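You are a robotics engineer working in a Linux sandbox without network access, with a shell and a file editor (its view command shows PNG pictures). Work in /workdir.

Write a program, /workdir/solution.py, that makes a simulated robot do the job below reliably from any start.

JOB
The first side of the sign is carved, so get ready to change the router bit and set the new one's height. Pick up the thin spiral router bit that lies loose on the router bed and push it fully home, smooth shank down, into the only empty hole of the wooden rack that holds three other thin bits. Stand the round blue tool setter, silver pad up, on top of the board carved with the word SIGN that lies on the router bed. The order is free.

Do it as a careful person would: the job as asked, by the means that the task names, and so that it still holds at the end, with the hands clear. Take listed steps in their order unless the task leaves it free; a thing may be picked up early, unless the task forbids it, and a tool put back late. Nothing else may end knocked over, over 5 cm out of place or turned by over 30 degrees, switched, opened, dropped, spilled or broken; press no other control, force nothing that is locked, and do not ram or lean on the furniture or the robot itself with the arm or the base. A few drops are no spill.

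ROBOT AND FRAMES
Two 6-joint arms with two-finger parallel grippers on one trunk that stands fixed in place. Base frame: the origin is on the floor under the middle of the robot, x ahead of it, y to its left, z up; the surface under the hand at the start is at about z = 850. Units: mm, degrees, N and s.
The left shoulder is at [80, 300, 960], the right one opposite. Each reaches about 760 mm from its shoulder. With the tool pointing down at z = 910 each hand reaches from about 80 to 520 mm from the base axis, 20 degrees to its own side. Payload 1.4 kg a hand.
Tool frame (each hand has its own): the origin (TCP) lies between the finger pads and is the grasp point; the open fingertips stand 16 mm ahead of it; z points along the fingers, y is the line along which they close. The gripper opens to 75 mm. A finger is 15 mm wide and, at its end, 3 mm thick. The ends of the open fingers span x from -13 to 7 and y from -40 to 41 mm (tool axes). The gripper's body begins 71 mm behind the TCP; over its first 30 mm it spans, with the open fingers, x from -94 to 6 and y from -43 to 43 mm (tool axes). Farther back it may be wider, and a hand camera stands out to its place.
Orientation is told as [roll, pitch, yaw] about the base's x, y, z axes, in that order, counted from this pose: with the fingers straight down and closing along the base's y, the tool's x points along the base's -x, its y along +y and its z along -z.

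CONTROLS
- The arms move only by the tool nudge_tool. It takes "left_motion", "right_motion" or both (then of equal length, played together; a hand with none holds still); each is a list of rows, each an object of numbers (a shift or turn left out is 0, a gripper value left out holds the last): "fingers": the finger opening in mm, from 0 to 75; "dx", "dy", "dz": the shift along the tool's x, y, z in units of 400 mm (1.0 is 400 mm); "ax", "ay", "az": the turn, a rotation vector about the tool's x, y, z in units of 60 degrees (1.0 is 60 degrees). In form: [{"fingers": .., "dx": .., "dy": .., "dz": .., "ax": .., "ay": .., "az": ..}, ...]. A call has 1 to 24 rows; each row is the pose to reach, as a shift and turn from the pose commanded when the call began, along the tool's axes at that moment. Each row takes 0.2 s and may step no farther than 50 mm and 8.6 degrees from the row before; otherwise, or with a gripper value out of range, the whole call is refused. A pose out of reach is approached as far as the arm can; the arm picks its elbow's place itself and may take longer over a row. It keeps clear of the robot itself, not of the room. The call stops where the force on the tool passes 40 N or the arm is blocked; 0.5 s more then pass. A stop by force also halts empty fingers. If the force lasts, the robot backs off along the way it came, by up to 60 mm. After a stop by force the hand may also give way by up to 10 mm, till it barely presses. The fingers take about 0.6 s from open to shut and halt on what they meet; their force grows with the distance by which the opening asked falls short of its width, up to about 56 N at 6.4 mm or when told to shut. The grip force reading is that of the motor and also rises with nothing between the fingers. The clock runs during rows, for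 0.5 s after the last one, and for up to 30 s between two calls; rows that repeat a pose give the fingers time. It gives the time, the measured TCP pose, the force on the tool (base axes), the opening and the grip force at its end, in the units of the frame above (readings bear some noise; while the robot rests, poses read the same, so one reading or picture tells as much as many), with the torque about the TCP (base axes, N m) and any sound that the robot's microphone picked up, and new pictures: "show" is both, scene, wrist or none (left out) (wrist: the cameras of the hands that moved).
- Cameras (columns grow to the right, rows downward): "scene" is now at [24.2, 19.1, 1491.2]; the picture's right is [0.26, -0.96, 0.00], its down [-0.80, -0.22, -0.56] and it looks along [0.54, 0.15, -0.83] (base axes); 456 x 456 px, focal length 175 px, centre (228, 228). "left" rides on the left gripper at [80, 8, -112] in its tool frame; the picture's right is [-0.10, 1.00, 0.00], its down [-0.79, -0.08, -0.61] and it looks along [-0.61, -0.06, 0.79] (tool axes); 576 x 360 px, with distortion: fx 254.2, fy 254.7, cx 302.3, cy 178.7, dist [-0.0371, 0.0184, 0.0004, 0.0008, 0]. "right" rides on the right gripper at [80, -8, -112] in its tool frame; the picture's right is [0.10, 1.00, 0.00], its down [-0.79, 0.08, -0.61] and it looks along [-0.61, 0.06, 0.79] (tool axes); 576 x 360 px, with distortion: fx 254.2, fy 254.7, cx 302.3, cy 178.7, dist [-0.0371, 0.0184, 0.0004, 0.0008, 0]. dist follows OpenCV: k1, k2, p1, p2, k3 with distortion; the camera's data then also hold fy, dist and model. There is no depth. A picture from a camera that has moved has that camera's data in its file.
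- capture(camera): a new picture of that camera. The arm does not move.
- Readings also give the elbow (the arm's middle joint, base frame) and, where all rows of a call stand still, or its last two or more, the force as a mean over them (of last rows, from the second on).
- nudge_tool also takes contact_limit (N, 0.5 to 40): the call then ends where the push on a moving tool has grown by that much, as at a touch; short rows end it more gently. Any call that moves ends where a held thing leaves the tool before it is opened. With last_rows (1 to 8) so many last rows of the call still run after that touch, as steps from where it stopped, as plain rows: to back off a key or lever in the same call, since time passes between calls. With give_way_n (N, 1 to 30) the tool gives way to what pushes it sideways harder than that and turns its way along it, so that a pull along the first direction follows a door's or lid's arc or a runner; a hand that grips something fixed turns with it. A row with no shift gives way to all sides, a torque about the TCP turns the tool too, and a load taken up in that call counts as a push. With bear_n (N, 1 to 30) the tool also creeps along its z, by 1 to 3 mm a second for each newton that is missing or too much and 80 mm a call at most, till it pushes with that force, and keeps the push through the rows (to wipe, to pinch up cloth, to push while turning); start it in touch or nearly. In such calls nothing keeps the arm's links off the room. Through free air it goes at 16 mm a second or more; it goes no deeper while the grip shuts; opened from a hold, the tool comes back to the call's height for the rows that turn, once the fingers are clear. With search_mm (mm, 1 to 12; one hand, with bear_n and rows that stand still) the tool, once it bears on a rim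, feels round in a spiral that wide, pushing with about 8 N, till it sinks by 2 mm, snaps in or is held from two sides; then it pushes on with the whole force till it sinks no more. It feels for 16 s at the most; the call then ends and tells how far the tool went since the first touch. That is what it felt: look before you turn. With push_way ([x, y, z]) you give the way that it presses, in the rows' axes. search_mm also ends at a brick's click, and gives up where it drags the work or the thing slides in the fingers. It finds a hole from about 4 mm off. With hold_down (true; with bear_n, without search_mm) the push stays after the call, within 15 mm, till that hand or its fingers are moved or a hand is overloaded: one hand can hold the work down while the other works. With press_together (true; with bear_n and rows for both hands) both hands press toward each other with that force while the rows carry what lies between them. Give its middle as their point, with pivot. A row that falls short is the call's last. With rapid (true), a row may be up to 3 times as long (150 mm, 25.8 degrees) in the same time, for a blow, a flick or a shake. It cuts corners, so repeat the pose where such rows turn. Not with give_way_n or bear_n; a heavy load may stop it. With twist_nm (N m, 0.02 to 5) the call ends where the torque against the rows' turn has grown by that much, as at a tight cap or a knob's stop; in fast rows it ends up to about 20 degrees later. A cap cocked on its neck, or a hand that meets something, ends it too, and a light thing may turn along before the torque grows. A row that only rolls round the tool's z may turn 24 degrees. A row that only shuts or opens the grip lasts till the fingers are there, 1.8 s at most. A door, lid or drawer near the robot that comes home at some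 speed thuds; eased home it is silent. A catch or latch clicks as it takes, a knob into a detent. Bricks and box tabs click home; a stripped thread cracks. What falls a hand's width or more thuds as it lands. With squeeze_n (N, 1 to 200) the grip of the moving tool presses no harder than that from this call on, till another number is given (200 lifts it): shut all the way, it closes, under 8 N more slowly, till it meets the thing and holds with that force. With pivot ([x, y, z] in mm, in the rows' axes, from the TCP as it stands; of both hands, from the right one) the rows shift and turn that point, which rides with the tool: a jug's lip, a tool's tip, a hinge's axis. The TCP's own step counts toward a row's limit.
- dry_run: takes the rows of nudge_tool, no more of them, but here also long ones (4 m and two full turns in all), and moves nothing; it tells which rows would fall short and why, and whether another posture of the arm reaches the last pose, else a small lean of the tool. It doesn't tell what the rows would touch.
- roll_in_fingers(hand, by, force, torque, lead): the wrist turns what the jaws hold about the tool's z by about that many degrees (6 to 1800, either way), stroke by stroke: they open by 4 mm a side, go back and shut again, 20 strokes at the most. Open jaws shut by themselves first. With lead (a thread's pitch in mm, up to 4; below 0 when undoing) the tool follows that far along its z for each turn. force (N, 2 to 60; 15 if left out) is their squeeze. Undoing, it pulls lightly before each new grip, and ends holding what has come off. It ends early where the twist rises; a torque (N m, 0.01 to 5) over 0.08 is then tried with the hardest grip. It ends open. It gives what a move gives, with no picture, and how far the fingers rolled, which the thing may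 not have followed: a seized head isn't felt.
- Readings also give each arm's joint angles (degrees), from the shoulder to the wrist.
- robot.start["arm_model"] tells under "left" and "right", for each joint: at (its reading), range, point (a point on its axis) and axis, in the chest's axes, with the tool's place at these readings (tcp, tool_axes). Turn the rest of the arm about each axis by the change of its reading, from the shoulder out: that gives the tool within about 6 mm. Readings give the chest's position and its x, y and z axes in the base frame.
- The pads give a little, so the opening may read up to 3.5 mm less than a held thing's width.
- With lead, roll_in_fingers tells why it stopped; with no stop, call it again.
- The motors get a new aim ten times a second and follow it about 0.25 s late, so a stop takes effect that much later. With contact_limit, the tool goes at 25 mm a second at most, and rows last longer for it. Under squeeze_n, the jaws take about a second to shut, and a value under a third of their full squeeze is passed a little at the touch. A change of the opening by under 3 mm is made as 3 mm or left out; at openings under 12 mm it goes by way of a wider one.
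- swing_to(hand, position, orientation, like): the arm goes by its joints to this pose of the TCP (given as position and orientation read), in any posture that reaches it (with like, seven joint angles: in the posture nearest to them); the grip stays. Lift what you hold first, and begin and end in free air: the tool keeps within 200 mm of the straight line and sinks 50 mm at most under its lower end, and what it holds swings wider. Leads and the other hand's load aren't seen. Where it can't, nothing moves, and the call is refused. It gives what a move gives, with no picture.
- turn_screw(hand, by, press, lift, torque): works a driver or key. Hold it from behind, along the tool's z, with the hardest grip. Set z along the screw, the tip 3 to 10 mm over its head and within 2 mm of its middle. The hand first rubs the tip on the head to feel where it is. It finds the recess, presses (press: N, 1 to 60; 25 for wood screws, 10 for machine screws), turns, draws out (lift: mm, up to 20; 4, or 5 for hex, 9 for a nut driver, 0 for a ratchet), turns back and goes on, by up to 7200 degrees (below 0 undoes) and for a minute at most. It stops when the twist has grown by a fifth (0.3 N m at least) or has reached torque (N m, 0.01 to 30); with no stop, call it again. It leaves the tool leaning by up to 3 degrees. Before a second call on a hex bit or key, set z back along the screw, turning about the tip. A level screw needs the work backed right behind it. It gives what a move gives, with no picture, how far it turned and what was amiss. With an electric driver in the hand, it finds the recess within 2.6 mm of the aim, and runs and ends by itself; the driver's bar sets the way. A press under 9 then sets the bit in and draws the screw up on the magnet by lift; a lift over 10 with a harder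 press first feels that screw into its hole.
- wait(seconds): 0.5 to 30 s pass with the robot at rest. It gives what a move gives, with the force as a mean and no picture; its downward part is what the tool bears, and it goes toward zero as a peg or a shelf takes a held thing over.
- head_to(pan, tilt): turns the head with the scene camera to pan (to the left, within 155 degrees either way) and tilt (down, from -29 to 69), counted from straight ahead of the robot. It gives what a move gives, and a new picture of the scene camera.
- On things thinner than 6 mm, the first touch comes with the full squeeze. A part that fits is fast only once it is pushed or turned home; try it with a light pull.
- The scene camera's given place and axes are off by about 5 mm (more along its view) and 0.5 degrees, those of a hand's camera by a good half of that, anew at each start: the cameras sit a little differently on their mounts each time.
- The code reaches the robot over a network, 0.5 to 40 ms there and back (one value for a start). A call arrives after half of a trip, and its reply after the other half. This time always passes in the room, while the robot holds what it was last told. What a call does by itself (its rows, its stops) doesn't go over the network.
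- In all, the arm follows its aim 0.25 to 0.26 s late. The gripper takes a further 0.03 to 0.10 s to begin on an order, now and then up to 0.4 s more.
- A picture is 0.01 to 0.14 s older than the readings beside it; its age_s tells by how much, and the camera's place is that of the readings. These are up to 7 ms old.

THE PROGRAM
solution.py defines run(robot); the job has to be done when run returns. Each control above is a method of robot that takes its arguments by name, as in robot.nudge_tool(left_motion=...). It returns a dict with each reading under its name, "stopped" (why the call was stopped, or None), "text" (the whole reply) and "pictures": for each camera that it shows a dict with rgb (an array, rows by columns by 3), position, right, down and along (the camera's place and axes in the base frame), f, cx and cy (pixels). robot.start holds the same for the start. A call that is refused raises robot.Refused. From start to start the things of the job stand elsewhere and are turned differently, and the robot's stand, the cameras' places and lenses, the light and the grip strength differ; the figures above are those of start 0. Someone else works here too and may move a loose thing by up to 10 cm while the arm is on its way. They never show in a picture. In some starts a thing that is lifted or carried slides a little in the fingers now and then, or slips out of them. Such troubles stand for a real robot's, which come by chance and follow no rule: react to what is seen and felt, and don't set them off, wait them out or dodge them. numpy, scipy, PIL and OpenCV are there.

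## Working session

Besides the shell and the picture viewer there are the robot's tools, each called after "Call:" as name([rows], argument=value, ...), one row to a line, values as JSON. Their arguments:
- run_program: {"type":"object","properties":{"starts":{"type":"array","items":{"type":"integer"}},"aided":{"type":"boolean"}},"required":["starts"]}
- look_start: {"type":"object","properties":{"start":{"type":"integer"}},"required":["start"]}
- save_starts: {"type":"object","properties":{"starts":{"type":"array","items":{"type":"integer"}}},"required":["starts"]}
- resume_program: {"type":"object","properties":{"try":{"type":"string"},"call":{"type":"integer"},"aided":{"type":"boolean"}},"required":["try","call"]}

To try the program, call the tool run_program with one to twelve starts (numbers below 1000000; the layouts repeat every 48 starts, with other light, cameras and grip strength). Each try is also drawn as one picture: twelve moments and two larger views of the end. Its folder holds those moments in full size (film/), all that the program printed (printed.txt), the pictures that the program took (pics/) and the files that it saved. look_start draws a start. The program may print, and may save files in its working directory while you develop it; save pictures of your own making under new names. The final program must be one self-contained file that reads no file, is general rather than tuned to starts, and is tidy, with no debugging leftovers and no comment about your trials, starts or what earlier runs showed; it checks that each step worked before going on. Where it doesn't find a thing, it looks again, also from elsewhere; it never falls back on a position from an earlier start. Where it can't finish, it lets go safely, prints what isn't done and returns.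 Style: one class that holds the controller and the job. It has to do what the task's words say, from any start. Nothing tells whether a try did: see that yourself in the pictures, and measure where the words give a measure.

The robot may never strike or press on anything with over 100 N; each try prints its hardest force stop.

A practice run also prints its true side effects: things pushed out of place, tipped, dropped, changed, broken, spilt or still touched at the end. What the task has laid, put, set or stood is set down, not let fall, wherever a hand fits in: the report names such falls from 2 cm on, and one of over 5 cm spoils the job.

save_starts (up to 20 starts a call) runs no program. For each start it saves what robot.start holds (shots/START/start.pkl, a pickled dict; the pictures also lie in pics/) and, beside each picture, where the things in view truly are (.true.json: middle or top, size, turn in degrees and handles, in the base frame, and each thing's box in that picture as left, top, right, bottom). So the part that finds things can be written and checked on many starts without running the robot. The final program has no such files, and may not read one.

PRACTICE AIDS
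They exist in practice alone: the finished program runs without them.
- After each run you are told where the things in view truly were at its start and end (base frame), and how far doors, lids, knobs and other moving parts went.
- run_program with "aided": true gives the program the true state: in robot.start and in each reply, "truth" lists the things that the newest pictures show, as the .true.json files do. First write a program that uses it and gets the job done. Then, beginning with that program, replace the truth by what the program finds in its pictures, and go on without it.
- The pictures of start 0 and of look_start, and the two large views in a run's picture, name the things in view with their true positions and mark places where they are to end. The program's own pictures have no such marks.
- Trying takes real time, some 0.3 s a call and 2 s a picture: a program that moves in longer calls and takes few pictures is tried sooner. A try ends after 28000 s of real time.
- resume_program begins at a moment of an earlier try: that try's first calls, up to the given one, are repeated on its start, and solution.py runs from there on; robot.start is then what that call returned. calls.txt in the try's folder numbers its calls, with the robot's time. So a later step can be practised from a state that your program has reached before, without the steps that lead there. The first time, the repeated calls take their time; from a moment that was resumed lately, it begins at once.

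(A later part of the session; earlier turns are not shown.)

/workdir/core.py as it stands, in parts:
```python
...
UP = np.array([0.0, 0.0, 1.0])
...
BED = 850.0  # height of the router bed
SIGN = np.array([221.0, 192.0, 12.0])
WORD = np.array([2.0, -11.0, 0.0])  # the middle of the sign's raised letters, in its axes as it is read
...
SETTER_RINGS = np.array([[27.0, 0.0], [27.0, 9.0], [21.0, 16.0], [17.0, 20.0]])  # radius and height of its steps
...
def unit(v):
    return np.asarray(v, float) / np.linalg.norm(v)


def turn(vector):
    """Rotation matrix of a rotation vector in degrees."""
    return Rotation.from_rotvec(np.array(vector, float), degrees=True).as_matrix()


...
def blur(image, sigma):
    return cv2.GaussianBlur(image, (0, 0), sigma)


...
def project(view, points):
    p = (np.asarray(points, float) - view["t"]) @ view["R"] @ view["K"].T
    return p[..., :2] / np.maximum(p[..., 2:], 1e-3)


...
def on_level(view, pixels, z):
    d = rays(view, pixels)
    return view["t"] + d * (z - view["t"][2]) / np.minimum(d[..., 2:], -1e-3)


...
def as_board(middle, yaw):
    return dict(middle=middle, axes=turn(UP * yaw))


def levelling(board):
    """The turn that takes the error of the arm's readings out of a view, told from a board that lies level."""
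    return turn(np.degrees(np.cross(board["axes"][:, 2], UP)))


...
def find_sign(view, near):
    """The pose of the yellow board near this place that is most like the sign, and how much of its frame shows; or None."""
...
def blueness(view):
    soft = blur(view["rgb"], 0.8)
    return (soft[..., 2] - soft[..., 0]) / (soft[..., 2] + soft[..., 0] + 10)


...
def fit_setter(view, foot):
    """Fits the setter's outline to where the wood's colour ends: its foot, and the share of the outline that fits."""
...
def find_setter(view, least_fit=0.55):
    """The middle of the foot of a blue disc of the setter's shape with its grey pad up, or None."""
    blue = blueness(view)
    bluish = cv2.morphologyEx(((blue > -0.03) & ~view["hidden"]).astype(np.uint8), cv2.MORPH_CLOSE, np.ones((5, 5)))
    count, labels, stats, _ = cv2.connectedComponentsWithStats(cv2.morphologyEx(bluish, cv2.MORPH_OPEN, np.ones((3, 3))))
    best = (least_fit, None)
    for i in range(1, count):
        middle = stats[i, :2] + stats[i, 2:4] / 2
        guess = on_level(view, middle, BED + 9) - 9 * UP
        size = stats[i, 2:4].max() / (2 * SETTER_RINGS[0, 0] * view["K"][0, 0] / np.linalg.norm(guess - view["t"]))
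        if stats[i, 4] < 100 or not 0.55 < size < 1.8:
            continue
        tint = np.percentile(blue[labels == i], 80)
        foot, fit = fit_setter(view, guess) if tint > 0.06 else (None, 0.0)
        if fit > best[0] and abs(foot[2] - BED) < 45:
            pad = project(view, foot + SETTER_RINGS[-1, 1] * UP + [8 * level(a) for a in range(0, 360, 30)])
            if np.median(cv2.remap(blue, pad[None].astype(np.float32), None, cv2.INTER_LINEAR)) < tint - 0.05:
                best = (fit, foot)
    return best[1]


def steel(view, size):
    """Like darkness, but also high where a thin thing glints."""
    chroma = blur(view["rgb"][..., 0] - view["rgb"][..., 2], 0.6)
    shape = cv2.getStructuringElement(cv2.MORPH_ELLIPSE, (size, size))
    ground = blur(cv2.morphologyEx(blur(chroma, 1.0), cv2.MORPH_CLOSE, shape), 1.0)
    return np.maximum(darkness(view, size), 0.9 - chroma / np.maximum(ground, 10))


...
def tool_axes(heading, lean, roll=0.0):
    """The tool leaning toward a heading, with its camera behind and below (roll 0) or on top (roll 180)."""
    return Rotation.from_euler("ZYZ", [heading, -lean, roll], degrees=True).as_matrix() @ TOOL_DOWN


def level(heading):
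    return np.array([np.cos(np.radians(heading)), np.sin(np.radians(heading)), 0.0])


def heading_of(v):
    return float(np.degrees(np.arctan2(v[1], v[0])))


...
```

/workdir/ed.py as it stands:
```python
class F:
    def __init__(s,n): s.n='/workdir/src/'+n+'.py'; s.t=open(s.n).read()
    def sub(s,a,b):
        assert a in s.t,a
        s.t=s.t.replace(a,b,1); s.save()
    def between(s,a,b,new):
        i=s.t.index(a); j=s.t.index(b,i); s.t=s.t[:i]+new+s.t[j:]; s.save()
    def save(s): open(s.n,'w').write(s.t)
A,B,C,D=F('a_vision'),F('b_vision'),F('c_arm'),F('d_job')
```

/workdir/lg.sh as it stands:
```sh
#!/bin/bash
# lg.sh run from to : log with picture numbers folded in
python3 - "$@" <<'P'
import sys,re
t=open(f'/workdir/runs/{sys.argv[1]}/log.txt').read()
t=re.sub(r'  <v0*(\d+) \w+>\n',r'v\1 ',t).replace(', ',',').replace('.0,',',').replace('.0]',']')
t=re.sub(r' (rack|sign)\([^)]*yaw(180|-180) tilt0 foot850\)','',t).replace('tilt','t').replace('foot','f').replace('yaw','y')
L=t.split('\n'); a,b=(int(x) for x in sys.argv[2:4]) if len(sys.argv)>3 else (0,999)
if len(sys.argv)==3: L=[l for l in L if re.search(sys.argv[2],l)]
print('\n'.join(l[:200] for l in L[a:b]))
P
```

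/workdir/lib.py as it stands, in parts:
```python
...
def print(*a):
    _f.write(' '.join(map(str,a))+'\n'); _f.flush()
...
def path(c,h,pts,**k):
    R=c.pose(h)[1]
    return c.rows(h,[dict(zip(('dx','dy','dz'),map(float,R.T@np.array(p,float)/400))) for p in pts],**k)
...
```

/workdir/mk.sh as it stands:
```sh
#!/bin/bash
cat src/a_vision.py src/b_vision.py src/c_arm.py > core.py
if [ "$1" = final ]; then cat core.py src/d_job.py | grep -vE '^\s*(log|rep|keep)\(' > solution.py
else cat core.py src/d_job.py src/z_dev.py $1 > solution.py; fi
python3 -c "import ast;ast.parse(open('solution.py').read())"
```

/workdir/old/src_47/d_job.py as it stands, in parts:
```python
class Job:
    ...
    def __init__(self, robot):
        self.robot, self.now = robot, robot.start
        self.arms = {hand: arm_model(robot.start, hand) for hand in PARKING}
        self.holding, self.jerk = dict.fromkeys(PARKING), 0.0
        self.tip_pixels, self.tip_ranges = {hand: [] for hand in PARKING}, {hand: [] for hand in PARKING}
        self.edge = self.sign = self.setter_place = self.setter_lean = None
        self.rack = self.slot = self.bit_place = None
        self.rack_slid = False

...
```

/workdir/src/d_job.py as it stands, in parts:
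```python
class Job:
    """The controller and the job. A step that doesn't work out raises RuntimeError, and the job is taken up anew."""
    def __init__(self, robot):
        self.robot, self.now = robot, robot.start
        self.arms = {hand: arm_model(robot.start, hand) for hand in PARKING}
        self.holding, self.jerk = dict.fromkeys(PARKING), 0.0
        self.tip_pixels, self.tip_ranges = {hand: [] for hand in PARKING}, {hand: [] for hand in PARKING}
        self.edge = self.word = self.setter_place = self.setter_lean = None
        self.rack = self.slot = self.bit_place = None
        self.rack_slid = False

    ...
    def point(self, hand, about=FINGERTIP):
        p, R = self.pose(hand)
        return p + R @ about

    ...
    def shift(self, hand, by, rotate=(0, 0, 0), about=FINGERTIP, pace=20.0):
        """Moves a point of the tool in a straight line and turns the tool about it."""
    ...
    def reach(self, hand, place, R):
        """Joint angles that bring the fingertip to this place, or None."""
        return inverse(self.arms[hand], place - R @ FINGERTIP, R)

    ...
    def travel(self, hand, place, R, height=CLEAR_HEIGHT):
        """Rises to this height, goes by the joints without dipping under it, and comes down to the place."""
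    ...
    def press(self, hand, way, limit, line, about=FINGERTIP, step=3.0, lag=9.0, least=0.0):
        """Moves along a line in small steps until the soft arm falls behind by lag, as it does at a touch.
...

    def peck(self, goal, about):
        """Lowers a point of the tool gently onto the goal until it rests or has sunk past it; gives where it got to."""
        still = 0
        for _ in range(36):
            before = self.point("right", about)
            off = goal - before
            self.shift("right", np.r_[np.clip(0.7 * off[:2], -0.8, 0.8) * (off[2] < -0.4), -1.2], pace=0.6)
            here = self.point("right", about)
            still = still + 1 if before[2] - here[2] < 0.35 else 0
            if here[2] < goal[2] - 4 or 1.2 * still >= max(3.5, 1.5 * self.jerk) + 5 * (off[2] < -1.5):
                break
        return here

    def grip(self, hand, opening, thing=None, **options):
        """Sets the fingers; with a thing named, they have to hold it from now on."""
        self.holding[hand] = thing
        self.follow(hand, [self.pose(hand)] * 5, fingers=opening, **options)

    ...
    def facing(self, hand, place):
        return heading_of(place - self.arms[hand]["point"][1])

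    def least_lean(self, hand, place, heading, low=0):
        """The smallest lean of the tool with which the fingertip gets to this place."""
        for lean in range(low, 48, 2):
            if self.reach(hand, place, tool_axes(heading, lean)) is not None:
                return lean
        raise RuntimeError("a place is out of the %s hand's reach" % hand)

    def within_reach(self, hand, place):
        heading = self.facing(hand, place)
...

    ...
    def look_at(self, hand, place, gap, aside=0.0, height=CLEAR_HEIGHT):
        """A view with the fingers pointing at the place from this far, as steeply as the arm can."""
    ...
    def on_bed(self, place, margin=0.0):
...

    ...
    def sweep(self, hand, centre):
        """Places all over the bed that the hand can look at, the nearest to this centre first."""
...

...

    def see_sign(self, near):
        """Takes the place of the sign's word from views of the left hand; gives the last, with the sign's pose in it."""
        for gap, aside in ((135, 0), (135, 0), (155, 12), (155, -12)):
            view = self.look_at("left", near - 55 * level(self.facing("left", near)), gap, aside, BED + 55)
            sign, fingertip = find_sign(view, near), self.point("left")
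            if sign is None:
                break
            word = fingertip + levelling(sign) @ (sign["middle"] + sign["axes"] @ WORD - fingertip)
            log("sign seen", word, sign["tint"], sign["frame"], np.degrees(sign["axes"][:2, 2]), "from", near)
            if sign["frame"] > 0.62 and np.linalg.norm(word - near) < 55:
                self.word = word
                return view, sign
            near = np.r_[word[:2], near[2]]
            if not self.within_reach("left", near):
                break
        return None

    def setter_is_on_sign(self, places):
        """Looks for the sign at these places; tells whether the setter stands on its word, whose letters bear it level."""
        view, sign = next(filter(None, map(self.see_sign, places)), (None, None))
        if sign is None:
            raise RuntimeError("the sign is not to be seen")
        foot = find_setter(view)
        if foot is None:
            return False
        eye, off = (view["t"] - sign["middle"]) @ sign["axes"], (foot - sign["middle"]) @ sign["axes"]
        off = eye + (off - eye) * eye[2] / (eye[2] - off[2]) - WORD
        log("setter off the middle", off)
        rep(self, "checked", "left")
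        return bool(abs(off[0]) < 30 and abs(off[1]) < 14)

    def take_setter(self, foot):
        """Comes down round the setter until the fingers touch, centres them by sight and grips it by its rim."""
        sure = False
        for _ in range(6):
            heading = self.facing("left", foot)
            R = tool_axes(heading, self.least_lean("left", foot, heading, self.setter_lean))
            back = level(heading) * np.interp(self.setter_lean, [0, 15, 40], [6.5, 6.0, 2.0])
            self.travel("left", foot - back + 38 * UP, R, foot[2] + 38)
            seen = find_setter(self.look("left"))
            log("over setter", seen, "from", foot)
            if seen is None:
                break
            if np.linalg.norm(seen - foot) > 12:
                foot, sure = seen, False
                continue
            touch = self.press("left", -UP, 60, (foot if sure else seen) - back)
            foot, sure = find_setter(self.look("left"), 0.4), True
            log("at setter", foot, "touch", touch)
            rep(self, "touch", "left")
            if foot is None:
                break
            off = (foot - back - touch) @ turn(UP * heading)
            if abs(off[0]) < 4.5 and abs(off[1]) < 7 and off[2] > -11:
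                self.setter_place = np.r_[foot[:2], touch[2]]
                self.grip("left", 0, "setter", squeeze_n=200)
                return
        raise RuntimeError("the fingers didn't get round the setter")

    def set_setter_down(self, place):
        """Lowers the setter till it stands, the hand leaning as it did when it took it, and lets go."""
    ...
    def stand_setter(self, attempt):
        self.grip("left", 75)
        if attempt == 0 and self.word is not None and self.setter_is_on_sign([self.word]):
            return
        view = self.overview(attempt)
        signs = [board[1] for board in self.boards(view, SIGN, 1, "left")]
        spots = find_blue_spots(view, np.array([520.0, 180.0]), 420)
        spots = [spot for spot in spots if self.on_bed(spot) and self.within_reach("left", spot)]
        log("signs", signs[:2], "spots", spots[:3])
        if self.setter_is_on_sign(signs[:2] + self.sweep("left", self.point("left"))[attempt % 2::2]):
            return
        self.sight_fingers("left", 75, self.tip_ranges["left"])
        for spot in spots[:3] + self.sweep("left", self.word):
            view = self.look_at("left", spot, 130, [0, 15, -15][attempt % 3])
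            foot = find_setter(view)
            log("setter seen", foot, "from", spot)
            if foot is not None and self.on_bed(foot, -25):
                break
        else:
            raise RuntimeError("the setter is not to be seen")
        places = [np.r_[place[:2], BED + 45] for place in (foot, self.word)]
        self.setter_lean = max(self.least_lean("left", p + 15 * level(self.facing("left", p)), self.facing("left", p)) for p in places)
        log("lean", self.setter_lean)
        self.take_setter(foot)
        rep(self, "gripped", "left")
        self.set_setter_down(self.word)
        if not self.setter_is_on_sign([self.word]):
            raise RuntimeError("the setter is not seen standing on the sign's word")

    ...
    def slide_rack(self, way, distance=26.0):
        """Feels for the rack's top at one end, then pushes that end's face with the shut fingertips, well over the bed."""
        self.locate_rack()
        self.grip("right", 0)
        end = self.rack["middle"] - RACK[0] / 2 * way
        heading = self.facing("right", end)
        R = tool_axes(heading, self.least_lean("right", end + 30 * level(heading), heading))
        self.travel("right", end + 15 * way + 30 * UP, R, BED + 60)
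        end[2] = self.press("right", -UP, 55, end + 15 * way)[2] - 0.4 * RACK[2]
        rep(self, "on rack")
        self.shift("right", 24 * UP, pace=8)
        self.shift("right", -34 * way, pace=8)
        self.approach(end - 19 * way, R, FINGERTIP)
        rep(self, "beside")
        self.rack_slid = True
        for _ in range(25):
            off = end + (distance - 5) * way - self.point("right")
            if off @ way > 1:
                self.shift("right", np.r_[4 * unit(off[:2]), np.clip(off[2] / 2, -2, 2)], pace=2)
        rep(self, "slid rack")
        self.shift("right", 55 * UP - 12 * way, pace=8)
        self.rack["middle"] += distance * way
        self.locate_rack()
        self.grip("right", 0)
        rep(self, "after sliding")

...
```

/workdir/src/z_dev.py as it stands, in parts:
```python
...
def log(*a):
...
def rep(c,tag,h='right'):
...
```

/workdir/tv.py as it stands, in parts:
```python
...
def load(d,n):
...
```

```bash
cd /workdir; for r in 48 17 25; do echo == $r; ./lg.sh 048_start$r 'OFFSET|set down|checked|TROUBLE|over setter|at setter|setter seen|off the|touch ft|gripped|lean' | sed 's/range [0-9. ]*//' | cut -c1-170 | head -24; done
```

```text
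== 48
v4 setter seen [628.7,179.7,851.4] from [624,184,850]
lean 32
v5 over setter [627,181.9,852.7] from [628.7,179.7,851.4]
v6 at setter [626.3,183.4,852.6] touch [623.7,182.1,850.4]
 [45s] touch ft [623.7,182.1,850.4] [-0.3,-31.1,-12.2] w 74.7  setter(623,185,858 y68 t0 f850) sign(537,498,856 y-120 t0 f850)
 [47s] gripped ft [627.4,190.4,851.4] [0.2,-31.8,-11.7] w 52.5  setter(626,193,858 y70 t0 f850) sign(537,498,856 y-120 t0 f850)
OFFSET [-34.3,49.2,0]
TROUBLE the left arm stopped: stopped in row 8 (left hand): the held thing left the tool; the commanded pose is now the measured one
setter off the middle [118.4,155.4,0]
 [64s] checked ft [473.6,469,992.8] [0,-15.2,23.5] w 75.1  setter(612,318,858 y84 t0 f850) sign(537,498,856 y-120 t0 f850)
v9 setter seen [617.4,317.4,851.2] from [616,316,850]
lean 28
v10 over setter [616.2,319,852] from [617.4,317.4,851.2]
v11 at setter [614.9,317.5,851.4] touch [612.5,318.9,851.3]
 [89s] touch ft [612.5,318.9,851.3] [0.4,-29,1.5] w 74.7  setter(612,318,858 y84 t0 f850) sign(537,498,856 y-120 t0 f850)
 [91s] gripped ft [613.4,322.4,850.7] [1.2,-29.5,1.5] w 52.5  setter(612,323,858 y85 t0 f850) sign(537,498,856 y-120 t0 f850)
TROUBLE the left arm stopped: stopped in row 5 (left hand): the held thing left the tool; the commanded pose is now the measured one
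setter off the middle [57.5,117.5,0]
 [107s] checked ft [465.3,462.5,993.9] [-0.1,-14.7,22.7] w 75.1  setter(600,394,866 y69 t19 f848) sign(536,499,856 y-120 t0 f850)
v14 setter seen [620.3,392.5,844.2] from [608,392,850]
lean 30
v15 over setter None from [620.3,392.5,844.2]
TROUBLE the fingers didn't get round the setter
setter off the middle [59,117.6,0]
== 17
v4 setter seen [445.7,191.6,845.3] from [436,200,850]
lean 44
v5 over setter [444,192.3,852.3] from [445.7,191.6,845.3]
v6 at setter [438.7,196,852.6] touch [445.4,193.2,853.4]
 [44s] touch ft [445.4,193.2,853.4] [0.4,-46.4,-16.4] w 74.9  setter(443,200,858 y171 t0 f850) sign(669,344,856 y84 t0 f850)
v7 over setter [444.9,194.3,852.5] from [438.7,196,852.6]
v8 at setter [439.1,195.7,852.5] touch [439.8,196.1,853.7]
 [64s] touch ft [439.8,196.1,853.7] [0.3,-46.5,-16.4] w 74.9  setter(443,200,858 y171 t0 f850) sign(669,344,856 y84 t0 f850)
 [66s] gripped ft [441.6,198.1,853.4] [1.1,-47.1,-16.7] w 52.6  setter(444,200,858 y171 t0 f850) sign(669,344,856 y84 t0 f850)
OFFSET [-40,1.7,0]
 [88s] set down ft [654.5,336.3,866.8] [-0.6,-49.1,4] w 52.6  setter(656,335,870 y-170 t3 f861) sign(669,344,856 y84 t0 f850)
setter off the middle [-12.93,23.25,0]
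 [94s] checked ft [572.8,328.4,979.7] [0,-25.8,3.3] w 74.6  setter(655,335,870 y-169 t8 f857) sign(669,344,856 y84 t0 f850)
TROUBLE the setter is not seen standing on the sign's word
setter off the middle [-12.89,29.55,0]
 [108s] checked ft [564.7,340.6,986.7] [0,-24.3,4.9] w 74.6  setter(655,335,870 y-169 t8 f857) sign(669,344,856 y84 t0 f850)
v12 setter seen [655,325.3,868.9] from [660,340,850]
lean 44
v13 over setter None from [655,325.3,868.9]
TROUBLE the fingers didn't get round the setter
setter off the middle [-13.5,30.2,0]
 [130s] checked ft [567.1,345.1,982.6] [0.1,-27.5,5.4] w 74.6  setter(655,335,870 y-169 t8 f857) sign(669,344,856 y84 t0 f850)
v16 setter seen [654.5,332.1,867.1] from [660,340,850]
lean 44
== 25
setter off the middle [36.1,320.9,0]
 [15s] checked ft [348.9,409.7,997.8] [-0.6,-3.2,22.2] w 75.0  setter(507,122,858 y124 t0 f850) sign(397,431,856 y-154 t0 f850)
v3 setter seen [504.6,123.5,840.1] from [508,124,850]
lean 12
v4 over setter [506.3,123.4,845.3] from [504.6,123.5,840.1]
v5 at setter [508,124.1,844.4] touch [501.5,125.6,849.2]
 [37s] touch ft [501.5,125.6,849.2] [-0.1,-12.6,-22.8] w 75.0  setter(507,122,858 y124 t0 f850) sign(397,431,856 y-154 t0 f850)
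 [38s] gripped ft [501.4,122.9,849] [-0.5,-12.9,-22.9] w 52.9  setter(505,118,858 y123 t0 f850) sign(397,431,856 y-154 t0 f850)
OFFSET [9.1,99.6,0]
 [56s] set down ft [397.6,535.2,861.6] [-0.1,-12.8,36.7] w 52.9  setter(401,541,870 y-177 t1 f861) sign(397,431,856 y-154 t0 f850)
TROUBLE the setter is not seen standing on the sign's word
v9 setter seen [396.4,548.9,838.8] from [404,556,850]
lean 2
v10 over setter [401.8,546.5,849.3] from [396.4,548.9,838.8]
v11 over setter [401.4,546.3,847.8] from [401.8,546.5,849.3]
v12 at setter [402.4,547.1,850.6] touch [395.6,542.6,861.8]
 [95s] touch ft [395.6,542.6,861.8] [-0.3,-2.4,36.9] w 74.8  setter(396,551,866 y-176 t19 f847) sign(397,431,856 y-154 t0 f850)
v13 over setter [400.4,546.9,848.5] from [402.4,547.1,850.6]
v14 at setter [403.1,548,848.8] touch [398.3,543.5,862.1]
 [110s] touch ft [398.3,543.5,862.1] [-0.1,-2.7,37.5] w 74.8  setter(396,551,866 y-176 t19 f847) sign(397,431,856 y-154 t0 f850)
v15 over setter [399.6,548.1,848.9] from [403.1,548,848.8]
v16 at setter [402.8,547.7,849] touch [398,543.9,862.1]
 [124s] touch ft [398,543.9,862.1] [-0.1,-2.6,37.7] w 74.8  setter(396,551,866 y-176 t19 f847) sign(397,431,856 y-154 t0 f850)
v17 over setter [400.5,547.1,848.4] from [402.8,547.7,849]
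```

```bash
cd /workdir; for r in 37 31 12 41 6; do echo == $r; ./lg.sh 048_start$r 'OFFSET|checked|TROUBLE|off the|sign seen' | sed 's/range [0-9. ]*//; s/ft \[.*w [0-9.]* //' | cut -c1-150 | head -14; done
```

```text
== 37
sign seen [503.4,369.8,859.7] 0.056 0.874 [1.1,-0.58] from [521.1,363.7,862]
OFFSET [-57.7,16.5,0]
sign seen [507.7,372,856] 0.059 0.947 [1.06,0.22] from [503.4,369.8,859.7]
setter off the middle [38.8,-47.6,0]
 [71s] checked  setter(448,387,870 y148 t2 f861) sign(514,364,856 y-143 t0 f850)
TROUBLE the setter is not seen standing on the sign's word
sign seen [506.3,369.7,857.3] 0.056 0.877 [1.1,-0.67] from [521.1,363.7,862]
setter off the middle [37.1,-47.8,0]
 [83s] checked  setter(448,387,870 y148 t2 f861) sign(514,364,856 y-143 t0 f850)
sign seen [507.4,372.3,856.3] 0.058 0.94 [0.62,0.32] from [506.3,369.7,857.3]
setter off the middle [-1.34,2.63,0]
 [123s] checked  setter(509,370,870 y147 t0 f862) sign(515,362,856 y-143 t0 f850)
sign seen [507.5,373,856] 0.058 0.943 [0.98,0.12] from [507.4,372.3,856.3]
setter off the middle [-1.21,2.54,0]
== 31
sign seen [541.1,384.2,851] 0.061 0.947 [0.42,0.83] from [556.3,399.6,862]
OFFSET [-22.4,33.1,0]
sign seen [535.4,386.1,853] 0.062 0.956 [-0.26,1.54] from [541.1,384.2,851]
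setter off the middle [-12.77,-27.51,0]
 [64s] checked  setter(521,419,869 y168 t6 f857) sign(547,388,856 y-126 t0 f850)
TROUBLE the setter is not seen standing on the sign's word
sign seen [538.5,384.8,853] 0.061 0.934 [0.41,1.15] from [553.4,398,862]
setter off the middle [-12.89,-29.28,0]
 [77s] checked  setter(521,419,869 y168 t6 f857) sign(547,388,856 y-126 t0 f850)
sign seen [536.6,382.9,851.9] 0.065 0.953 [-0.28,0.87] from [538.5,384.8,853]
setter off the middle [0.66,7.03,0]
 [114s] checked  setter(542,386,870 y163 t0 f862) sign(547,388,856 y-126 t0 f850)
sign seen [534.7,385.7,853.9] 0.062 0.95 [-0.03,1.49] from [536.6,382.9,851.9]
setter off the middle [1.28,8.69,0]
== 12
sign seen [557,324.5,861.2] 0.061 0.679 [1.94,1.04] from [565.1,321.6,862]
OFFSET [17.4,78.1,0]
TROUBLE the left arm stopped: stopped in row 4 (left hand): the held thing left the tool; the commanded pose is now the measured one
sign seen [557.1,325.1,861] 0.061 0.679 [1.93,1.33] from [565.1,329.2,862]
setter off the middle [188,-10.6,0]
 [63s] checked  setter(548,125,858 y147 t0 f850) sign(559,324,856 y-91 t0 f850)
sign seen [548.8,328.3,859] 0.058 0.953 [0.4,1.46] from [557.1,325.1,861]
setter off the middle [-3.24,9.09,0]
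 [107s] checked  setter(556,324,870 y171 t0 f862) sign(559,324,856 y-91 t0 f850)
sign seen [549.2,327.9,859.5] 0.06 0.887 [0.39,1.12] from [548.8,328.3,859]
setter off the middle [-3.41,8.95,0]
 [112s] checked  setter(556,324,870 y171 t0 f862) sign(559,324,856 y-91 t0 f850)
== 41
sign seen [464.6,454.4,860.3] 0.062 0.959 [3.37,1.76] from [468.2,472.4,862]
setter off the middle [314.3,17.3,0]
 [15s] checked  setter(596,159,858 y80 t0 f850) sign(470,467,856 y-71 t0 f850)
OFFSET [-9,39,0]
sign seen [469,452.5,858.5] 0.06 0.805 [3.82,1.24] from [464.6,454.4,860.3]
setter off the middle [-35.5,6.1,0]
 [70s] checked  setter(457,497,870 y123 t0 f862) sign(470,467,856 y-71 t0 f850)
TROUBLE the setter is not seen standing on the sign's word
sign seen [467.3,454.7,857.9] 0.059 0.987 [3.41,1.96] from [468.2,472.4,862]
setter off the middle [-35.3,6.4,0]
 [81s] checked  setter(457,497,870 y123 t0 f862) sign(470,467,856 y-71 t0 f850)
TROUBLE the left arm stopped: stopped in row 2 (left hand): the held thing left the tool; the commanded pose is now the measured one
sign seen [466.9,455.8,858] 0.059 0.975 [3.41,2.04] from [468.2,472.4,862]
setter off the middle [-4.66,11.98,0]
== 6
sign seen [464.5,287.5,863.2] 0.04 1.0 [-0.12,0.24] from [476.6,286.2,862]
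setter off the middle [-86.1,161.3,0]
 [16s] checked  setter(528,107,858 y-98 t0 f850) sign(463,277,856 y170 t0 f850)
OFFSET [93.1,-18.7,0]
sign seen [469.5,289.2,861.6] 0.044 0.978 [0.49,0.37] from [464.5,287.5,863.2]
setter off the middle [-95.4,2.9,0]
 [69s] checked  setter(556,268,870 y-79 t0 f862) sign(463,277,856 y170 t0 f850)
TROUBLE the setter is not seen standing on the sign's word
sign seen [469.2,287.5,861] 0.044 0.991 [0.39,0.18] from [469,287.6,862]
setter off the middle [-95,3,0]
 [80s] checked  setter(556,268,870 y-79 t0 f862) sign(463,277,856 y170 t0 f850)
sign seen [469.2,288.4,861.2] 0.046 1.0 [0.23,0.31] from [469.2,287.5,861]
setter off the middle [-3.34,0.52,0]
 [129s] checked  setter(468,287,870 y-77 t0 f862) sign(463,277,856 y170 t0 f850)
```

```bash
cd /workdir; cat > st.py <<'P'
from tv import *
import sys
ims=[]
for a in sys.argv[1:]:
    run,n=a.split(':'); v=load(run,int(n)); im=v['rgb'].astype(np.uint8).copy(); ims.append(im)
cv2.imwrite('v/a.png',np.vstack([np.hstack(ims[i:i+3]) for i in range(0,len(ims),3)])[:,:,::-1])
P
python3 st.py 048_start48:13 048_start48:14 048_start48:15 048_start17:12 048_start17:13 048_start17:6 048_start25:9 048_start25:11 048_start25:12; ./lg.sh 048_start25 'set down|TROUBLE|gripped|touch ft' | sed 's/range [0-9. ]*//' | cut -c1-170 | awk 'NR>6' | uniq -f12 | tail -32
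```

```text
 [124s] touch ft [398,543.9,862.1] [-0.1,-2.6,37.7] w 74.8  setter(396,551,866 y-176 t19 f847) sign(397,431,856 y-154 t0 f850)
TROUBLE the fingers didn't get round the setter
 [199s] touch ft [396.3,545,862.1] [-0.3,-3.3,37.9] w 74.8  setter(396,551,866 y-176 t19 f847) sign(397,431,856 y-154 t0 f850)
TROUBLE the fingers didn't get round the setter
 [296s] touch ft [397,544,862.3] [-0.2,-2.9,37.7] w 74.8  setter(396,551,866 y-176 t19 f847) sign(397,431,856 y-154 t0 f850)
TROUBLE the setter is not in the fingers
TROUBLE the left arm stopped: stopped in row 3 (left hand): the held thing left the tool; the commanded pose is now the measured one
TROUBLE the setter is not to be seen
```

View /workdir/v/a.png

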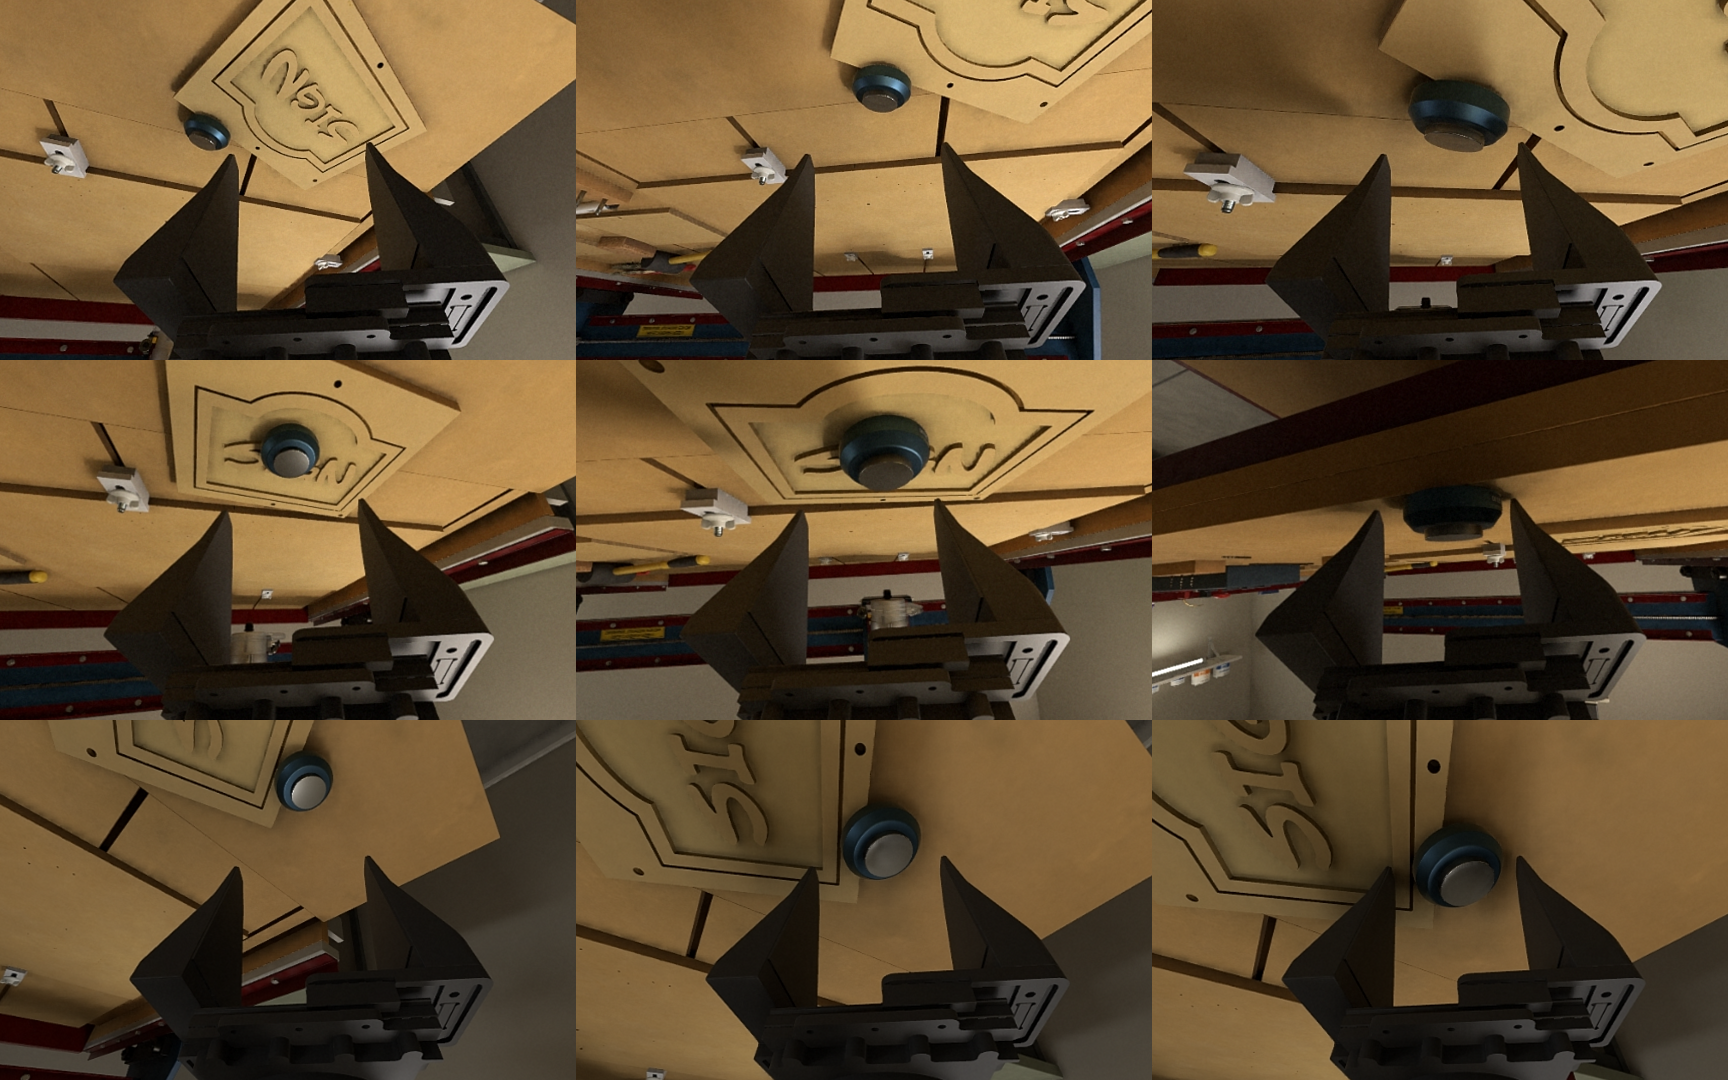

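```bash
cd /workdir; cp core.py old/core_48.py; python3 - <<'P'
import sys; sys.path.insert(0,'/workdir')
from ed import *
B.between('def fit_setter(','def steel(','''def fit_setter(view, foot, leaning):
    """Fits the setter's outline to where the wood's colour ends: its foot, its axes, and the share of the outline that fits."""
    shape = np.array([level(a) * radius + UP * z for a in range(0, 360, 6) for radius, z in SETTER_RINGS])
    layers = np.dstack([blur(view["rgb"][..., 0] - view["rgb"][..., 2], 0.7), view["hidden"]]).astype(np.float32)
    axes = lambda x: turn([x[3], x[4], 0] if leaning else np.zeros(3))
    pixels = lambda x, points: project(view, x[:3] + points @ axes(x).T)
    x = np.r_[foot, 0, 0]
    for span in (14, 10, 7, 5, 4, 3):
        rim = shape[cv2.convexHull(pixels(x, shape).astype(np.float32), returnPoints=False)[:, 0]]
        uv = pixels(x, rim)
        along = np.roll(uv, -1, 0) - np.roll(uv, 1, 0)
        out = along[:, ::-1] * [1, -1] / np.linalg.norm(along, axis=1)[:, None]
        steps = np.arange(-span - 1, span + 1.1, 0.25)
        cuts = cv2.remap(layers, (uv[:, None] + out[:, None] * steps[:, None]).astype(np.float32), None, cv2.INTER_LINEAR)
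        rise = (cuts[:, 8:, 0] - cuts[:, :-8, 0]) * (cuts[:, 8:, 1] == 0)
        clear = rise.max(1) > max(5.0, 0.4 * np.median(rise.max(1)))
        if clear.sum() < 20:
            return foot, np.eye(3), 0.0
        edge = uv + out * steps[4 + rise.argmax(1), None]
        misfit = lambda x: np.r_[((pixels(x, rim) - edge) * out).sum(1)[clear], 0.1 * (x[2] - BED), 0.1 * x[3:]]
        x = least_squares(misfit, x, loss="cauchy", f_scale=span / 4).x
    return x[:3], axes(x), float((np.abs(misfit(x)[:-3]) < 1.2).sum() / len(rim))


def find_setter(view, least_fit=0.55):
    """The middle of the foot of a blue disc of the setter's shape with its grey pad up, level or leaning a little, or None."""
    blue = blueness(view)
    bluish = cv2.morphologyEx(((blue > -0.03) & ~view["hidden"]).astype(np.uint8), cv2.MORPH_CLOSE, np.ones((5, 5)))
    count, labels, stats, _ = cv2.connectedComponentsWithStats(cv2.morphologyEx(bluish, cv2.MORPH_OPEN, np.ones((3, 3))))
    best = (least_fit, None)
    for i, leaning in product(range(1, count), (False, True)):
        middle = stats[i, :2] + stats[i, 2:4] / 2
        guess = on_level(view, middle, BED + 9) - 9 * UP
        size = stats[i, 2:4].max() / (2 * SETTER_RINGS[0, 0] * view["K"][0, 0] / np.linalg.norm(guess - view["t"]))
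        if stats[i, 4] < 100 or not 0.55 < size < 1.8:
            continue
        tint = np.percentile(blue[labels == i], 80)
        foot, axes, fit = fit_setter(view, guess, leaning) if tint > 0.06 else (None, None, 0.0)
        log("setter fit", leaning, fit, foot, axes is not None and np.degrees(axes[:2, 2]))
        if fit - 0.15 * leaning > best[0] and abs(foot[2] - BED) < 45 and axes[2, 2] > 0.85:
            pad = project(view, foot + np.array([8 * level(a) + SETTER_RINGS[-1, 1] * UP for a in range(0, 360, 30)]) @ axes.T)
            if np.median(cv2.remap(blue, pad[None].astype(np.float32), None, cv2.INTER_LINEAR)) < tint - 0.05:
                best = (fit - 0.15 * leaning, foot)
    return best[1]


''')
P
./mk.sh; cat > st2.py <<'P'
from tv import *
import core,re,sys,os
L=[]
core.log=lambda *a: L.append(a)
rows=[]
for d in sorted(glob.glob('runs/0*_start*')):
    run=d[5:]
    if int(run[:3])<39 or not os.path.exists(d+'/log.txt'): continue
    t=open(d+'/log.txt').read()
    for m in list(re.finditer(r'<v0*(\d+) left>\n(setter seen|over setter|at setter) (None|\[)',t))[:9]:
        v=load(run,int(m[1])); T=v['T'].get('tool setter'); L.clear()
        if T is None: continue
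        f=find_setter(v,0.4 if m[2]=='at setter' else 0.55)
        g=[l for l in L if l[3] is not None and np.linalg.norm(l[3][:2]-T['centre'][:2])<40]
        a=[l for l in g if not l[1]]; b=[l for l in g if l[1]]
        if not a or not b: continue
        a,b=a[0],b[0]
        rows.append((run,int(m[1]),m[2],T['tilt'],a[2],b[2],*(b[3]-a[3]),*b[4],f is not None, m[3]!='None'))
np.set_printoptions(precision=2)
a=np.array([r[3:] for r in rows],float); lv=a[a[:,0]<3]; print(len(lv)); print(np.percentile(lv,[0,5,50,95,100],axis=0))
for r in rows:
    if r[3]>=3 or r[5]-0.15>r[4] or r[-1]!=r[-2]: print(r[:3],np.array(r[3:],float))
P
OMP_NUM_THREADS=1 python3 st2.py
```

```text
162
[[  0.     0.     0.    -2.21  -5.61 -84.79  -8.97 -12.91   0.     0.  ]
 [  0.     0.67   0.76  -1.03  -2.05  -3.82  -5.85  -2.22   1.     1.  ]
 [  0.     0.92   0.95   0.64  -0.23  -0.57  -1.08   0.95   1.     1.  ]
 [  0.     0.98   1.     4.8    0.85   1.84   3.16   3.44   1.     1.  ]
 [  2.     1.     1.    38.56  27.24  19.9    8.69   5.64   1.     1.  ]]
('040_start33', 8, 'setter seen') [  0.     0.21   1.    32.79  27.24 -84.79   2.1   -4.08   1.     1.  ]
('040_start37', 5, 'setter seen') [ 0.    0.23  0.97 38.56  7.97 -2.31 -1.88  0.61  1.    1.  ]
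('040_start38', 9, 'at setter') [ 0.    0.68  0.95  4.81 -4.42 -1.53 -2.69  3.44  1.    1.  ]
('040_start38', 11, 'at setter') [ 0.    0.7   0.89  5.9  -5.61 -1.85 -2.48  3.36  1.    1.  ]
('043_start34', 6, 'at setter') [ 0.    0.8   0.97 -1.69  0.53  0.89  2.65  3.12  1.    1.  ]
('047_start50', 9, 'at setter') [ 0.    0.64  0.84 -0.3   0.29 -0.49 -2.15  4.6   1.    1.  ]
('048_start17', 12, 'setter seen') [  8.     0.76   0.86  11.45   3.61  -8.77 -11.71  -0.5    1.     1.  ]
('048_start17', 13, 'over setter') [ 8.    0.56  0.86 15.86  3.2  -6.81 -9.91  0.06  1.    0.  ]
('048_start17', 16, 'setter seen') [ 8.    0.77  0.91  7.07 -1.79 -5.19 -9.69  0.94  1.    1.  ]
('048_start17', 17, 'over setter') [  8.     0.42   0.85  10.33   0.17  -3.26 -10.2    0.15   1.     0.  ]
('048_start25', 9, 'setter seen') [19.    0.65  0.71 -1.66 -2.67  7.   -2.84  9.69  1.    1.  ]
('048_start25', 10, 'over setter') [19.    0.6   0.68 -9.21 -5.51 14.6  12.97 18.21  1.    1.  ]
('048_start25', 11, 'over setter') [19.    0.6   0.66 -0.28 -0.33  0.48 -6.1   4.83  1.    1.  ]
('048_start25', 12, 'at setter') [19.    0.61  0.61 -5.35 -4.23  8.13  8.8  10.99  1.    1.  ]
('048_start25', 13, 'over setter') [19.    0.63  0.69 -2.96 -2.1   6.44 -8.03 13.58  1.    1.  ]
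('048_start25', 14, 'at setter') [19.    0.58  0.67 -0.98 -0.47  0.97 -6.14  5.98  1.    1.  ]
('048_start31', 10, 'setter seen') [  6.     0.74   0.84   3.47   0.98  -5.51 -11.83   5.66   1.     1.  ]
('048_start31', 11, 'over setter') [ 6.    0.71  0.84  3.02  0.2  -3.92 -7.99  3.41  1.    1.  ]
('048_start31', 12, 'at setter') [ 6.    0.71  0.83  2.47  0.36 -1.85 -7.03  4.08  1.    1.  ]
('048_start48', 14, 'setter seen') [ 19.     0.73   0.86 -12.99   1.23  12.44  12.35 -10.55   1.     1.  ]
('048_start48', 15, 'over setter') [ 19.     0.41   0.86 -19.78  -5.14  12.16  14.33 -11.77   1.     0.  ]
('048_start48', 18, 'setter seen') [ 19.     0.71   0.88 -16.03  -2.22  15.73  12.6  -11.01   1.     1.  ]
```

```bash
cd /workdir; python3 - <<'P'
import sys; sys.path.insert(0,'/workdir')
from ed import *
B.sub('''        log("setter fit", leaning, fit, foot, axes is not None and np.degrees(axes[:2, 2]))
        if fit - 0.15 * leaning > best[0]''','''        fit -= 0.08 * leaning
        if fit > best[0]''')
B.sub('best = (fit - 0.15 * leaning, foot)','best = (fit, foot)')
D.sub('self.edge = self.word = self.setter_place','self.edge = self.sign = self.setter_place')
D.between('    def see_sign(self, near):','    def setter_is_on_sign(','''    def word(self):
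        return self.sign["middle"] + self.sign["axes"] @ WORD

    def see_sign(self, near):
        """Takes the sign's pose from views of the left hand; gives the last of them and the sign's pose in it, or None."""
        for gap, aside in ((135, 0), (135, 0), (155, 12), (155, -12)):
            view = self.look_at("left", near - 55 * level(self.facing("left", near)), gap, aside, BED + 55)
            sign, fingertip = find_sign(view, near), self.point("left")
            if sign is None:
                break
            middle = fingertip + levelling(sign) @ (sign["middle"] - fingertip)
            log("sign seen", middle, sign["tint"], sign["frame"], np.degrees(sign["axes"][:2, 2]), "from", near)
            if sign["frame"] > 0.62 and np.linalg.norm(middle - near) < 45:
                self.sign = as_board(middle, heading_of(sign["axes"][:, 0]))
                return view, sign
            near = np.r_[middle[:2], near[2]]
            if not self.within_reach("left", near):
                break
        return None

''')
D.sub('''    def take_setter(self, foot):
        """Comes down round the setter until the fingers touch, centres them by sight and grips it by its rim."""
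        sure = False
        for _ in range(6):
''','''    def off_sign(self, place):
        """How far a place lies outside the sign's outline, and the way out from there."""
        local = ((place - self.sign["middle"]) @ self.sign["axes"])[:2]
        beyond = np.abs(local) - SIGN[:2] / 2
        out = unit(beyond if beyond.min() > 0 else beyond == beyond.max())
        return out @ beyond, self.sign["axes"][:, :2] @ (out * np.sign(local))

    def push_off_sign(self, foot, first):
        """Pushes a setter that leans on the sign's edge, or leaves no room for a finger, away; gives about where to.

        The shut fingertips feel for the sign's top behind it. Far in they may land in the carving, so they rise more."""
        gap, way = self.off_sign(foot)
        if not self.on_bed(foot + 50 * way, 30):
            way = level(self.edge[1] + 90) * np.sign(way @ level(self.edge[1] + 90))
        start, stroke, heading = foot - 38 * way, 70 - max(gap, 10), self.facing("left", foot)
        R = tool_axes(heading, max(self.least_lean("left", start + far * way + 30 * UP, heading) for far in (0, stroke + 10)))
        self.grip("left", 0)
        self.travel("left", start + 38 * UP, R, foot[2] + 38)
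        touch = self.press("left", -UP, 60, start)
        rep(self, "behind", "left")
        self.shift("left", 8 * UP)
        self.shove("left", touch + stroke * way + (7.0 if first and gap < 22 else 2.0) * UP, way)
        log("gap", gap, way)
        rep(self, "shoved", "left")
        self.shift("left", 40 * UP - 8 * way, pace=10)
        self.grip("left", 75)
        return np.r_[(foot + (stroke - 15) * way)[:2], BED]

    def take_setter(self, foot):
        """Comes down round the setter until the fingers touch, centres them by sight and grips it by its rim."""
        sure, pushes = False, 0
        for _ in range(9):
''')
D.sub('''                foot, sure = seen, False
                continue
''','''                foot, sure = seen, False
                continue
            if pushes < 3 and -10 < self.off_sign(seen)[0] < 42:
                foot, sure, pushes = self.push_off_sign(seen, pushes == 0), False, pushes + 1
                continue
''')
D.sub('''    def peck(self, goal, about):''','''    def shove(self, hand, goal, way):
        """Pushes along a level way in small steps, keeping to the goal's height, till the fingertip is there."""
        for _ in range(round((goal - self.point(hand)) @ way / 4) + 10):
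            off = goal - self.point(hand)
            if off @ way < 1:
                break
            self.shift(hand, np.r_[4 * unit(off[:2]), np.clip(off[2] / 2, -2, 2)], pace=2)
            log("   shove", -off)

    def peck(self, goal, about):''')
D.between('''        for _ in range(25):
            off = end + (distance''','        rep(self, "slid rack")','''        self.shove("right", end + (distance - 5) * way, way)
''')
D.sub('if attempt == 0 and self.word is not None and self.setter_is_on_sign([self.word]):','if attempt == 0 and self.sign and self.setter_is_on_sign([self.sign["middle"]]):')
D.sub('self.sweep("left", self.word)','self.sweep("left", self.word())')
D.sub('for place in (foot, self.word)]','for place in (foot, self.word())]')
D.sub('''        self.set_setter_down(self.word)
        if not self.setter_is_on_sign([self.word]):''','''        self.set_setter_down(self.word())
        if not self.setter_is_on_sign([self.sign["middle"]]):''')
P
cat > src/x_off.py <<'P'

Job.rack_bit=lambda self,attempt:None
_ssd=Job.set_setter_down; _first=[True]
def _off(self,place):
    if _first[0]:
        _first[0]=False
        rng=np.random.default_rng(int(abs(place[0]*1000)))
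        want=rng.choice([5,12,20,28,34])
        for _ in range(5000):
            o=level(heading_of(self.point('left')-place)+rng.uniform(-60,60))*rng.uniform(80,190)
            if abs(self.off_sign(place+o)[0]-want)<1 and self.on_bed(place+o,35) and self.reach('left',place+o+40*UP,tool_axes(self.facing('left',place+o),40)) is not None: break
        log('OFFSET',o,want); place=place+o
    _ssd(self,place)
Job.set_setter_down=_off
_p=Job.persist
Job.persist=lambda self,step,hand,attempts:_p(self,step,hand,min(attempts,4))
P
./mk.sh src/x_off.py; grep -n 'self.word\b' src/d_job.py
```

```text
371:        for spot in spots[:3] + self.sweep("left", self.word()):
379:        places = [np.r_[place[:2], BED + 45] for place in (foot, self.word())]
384:        self.set_setter_down(self.word())
```

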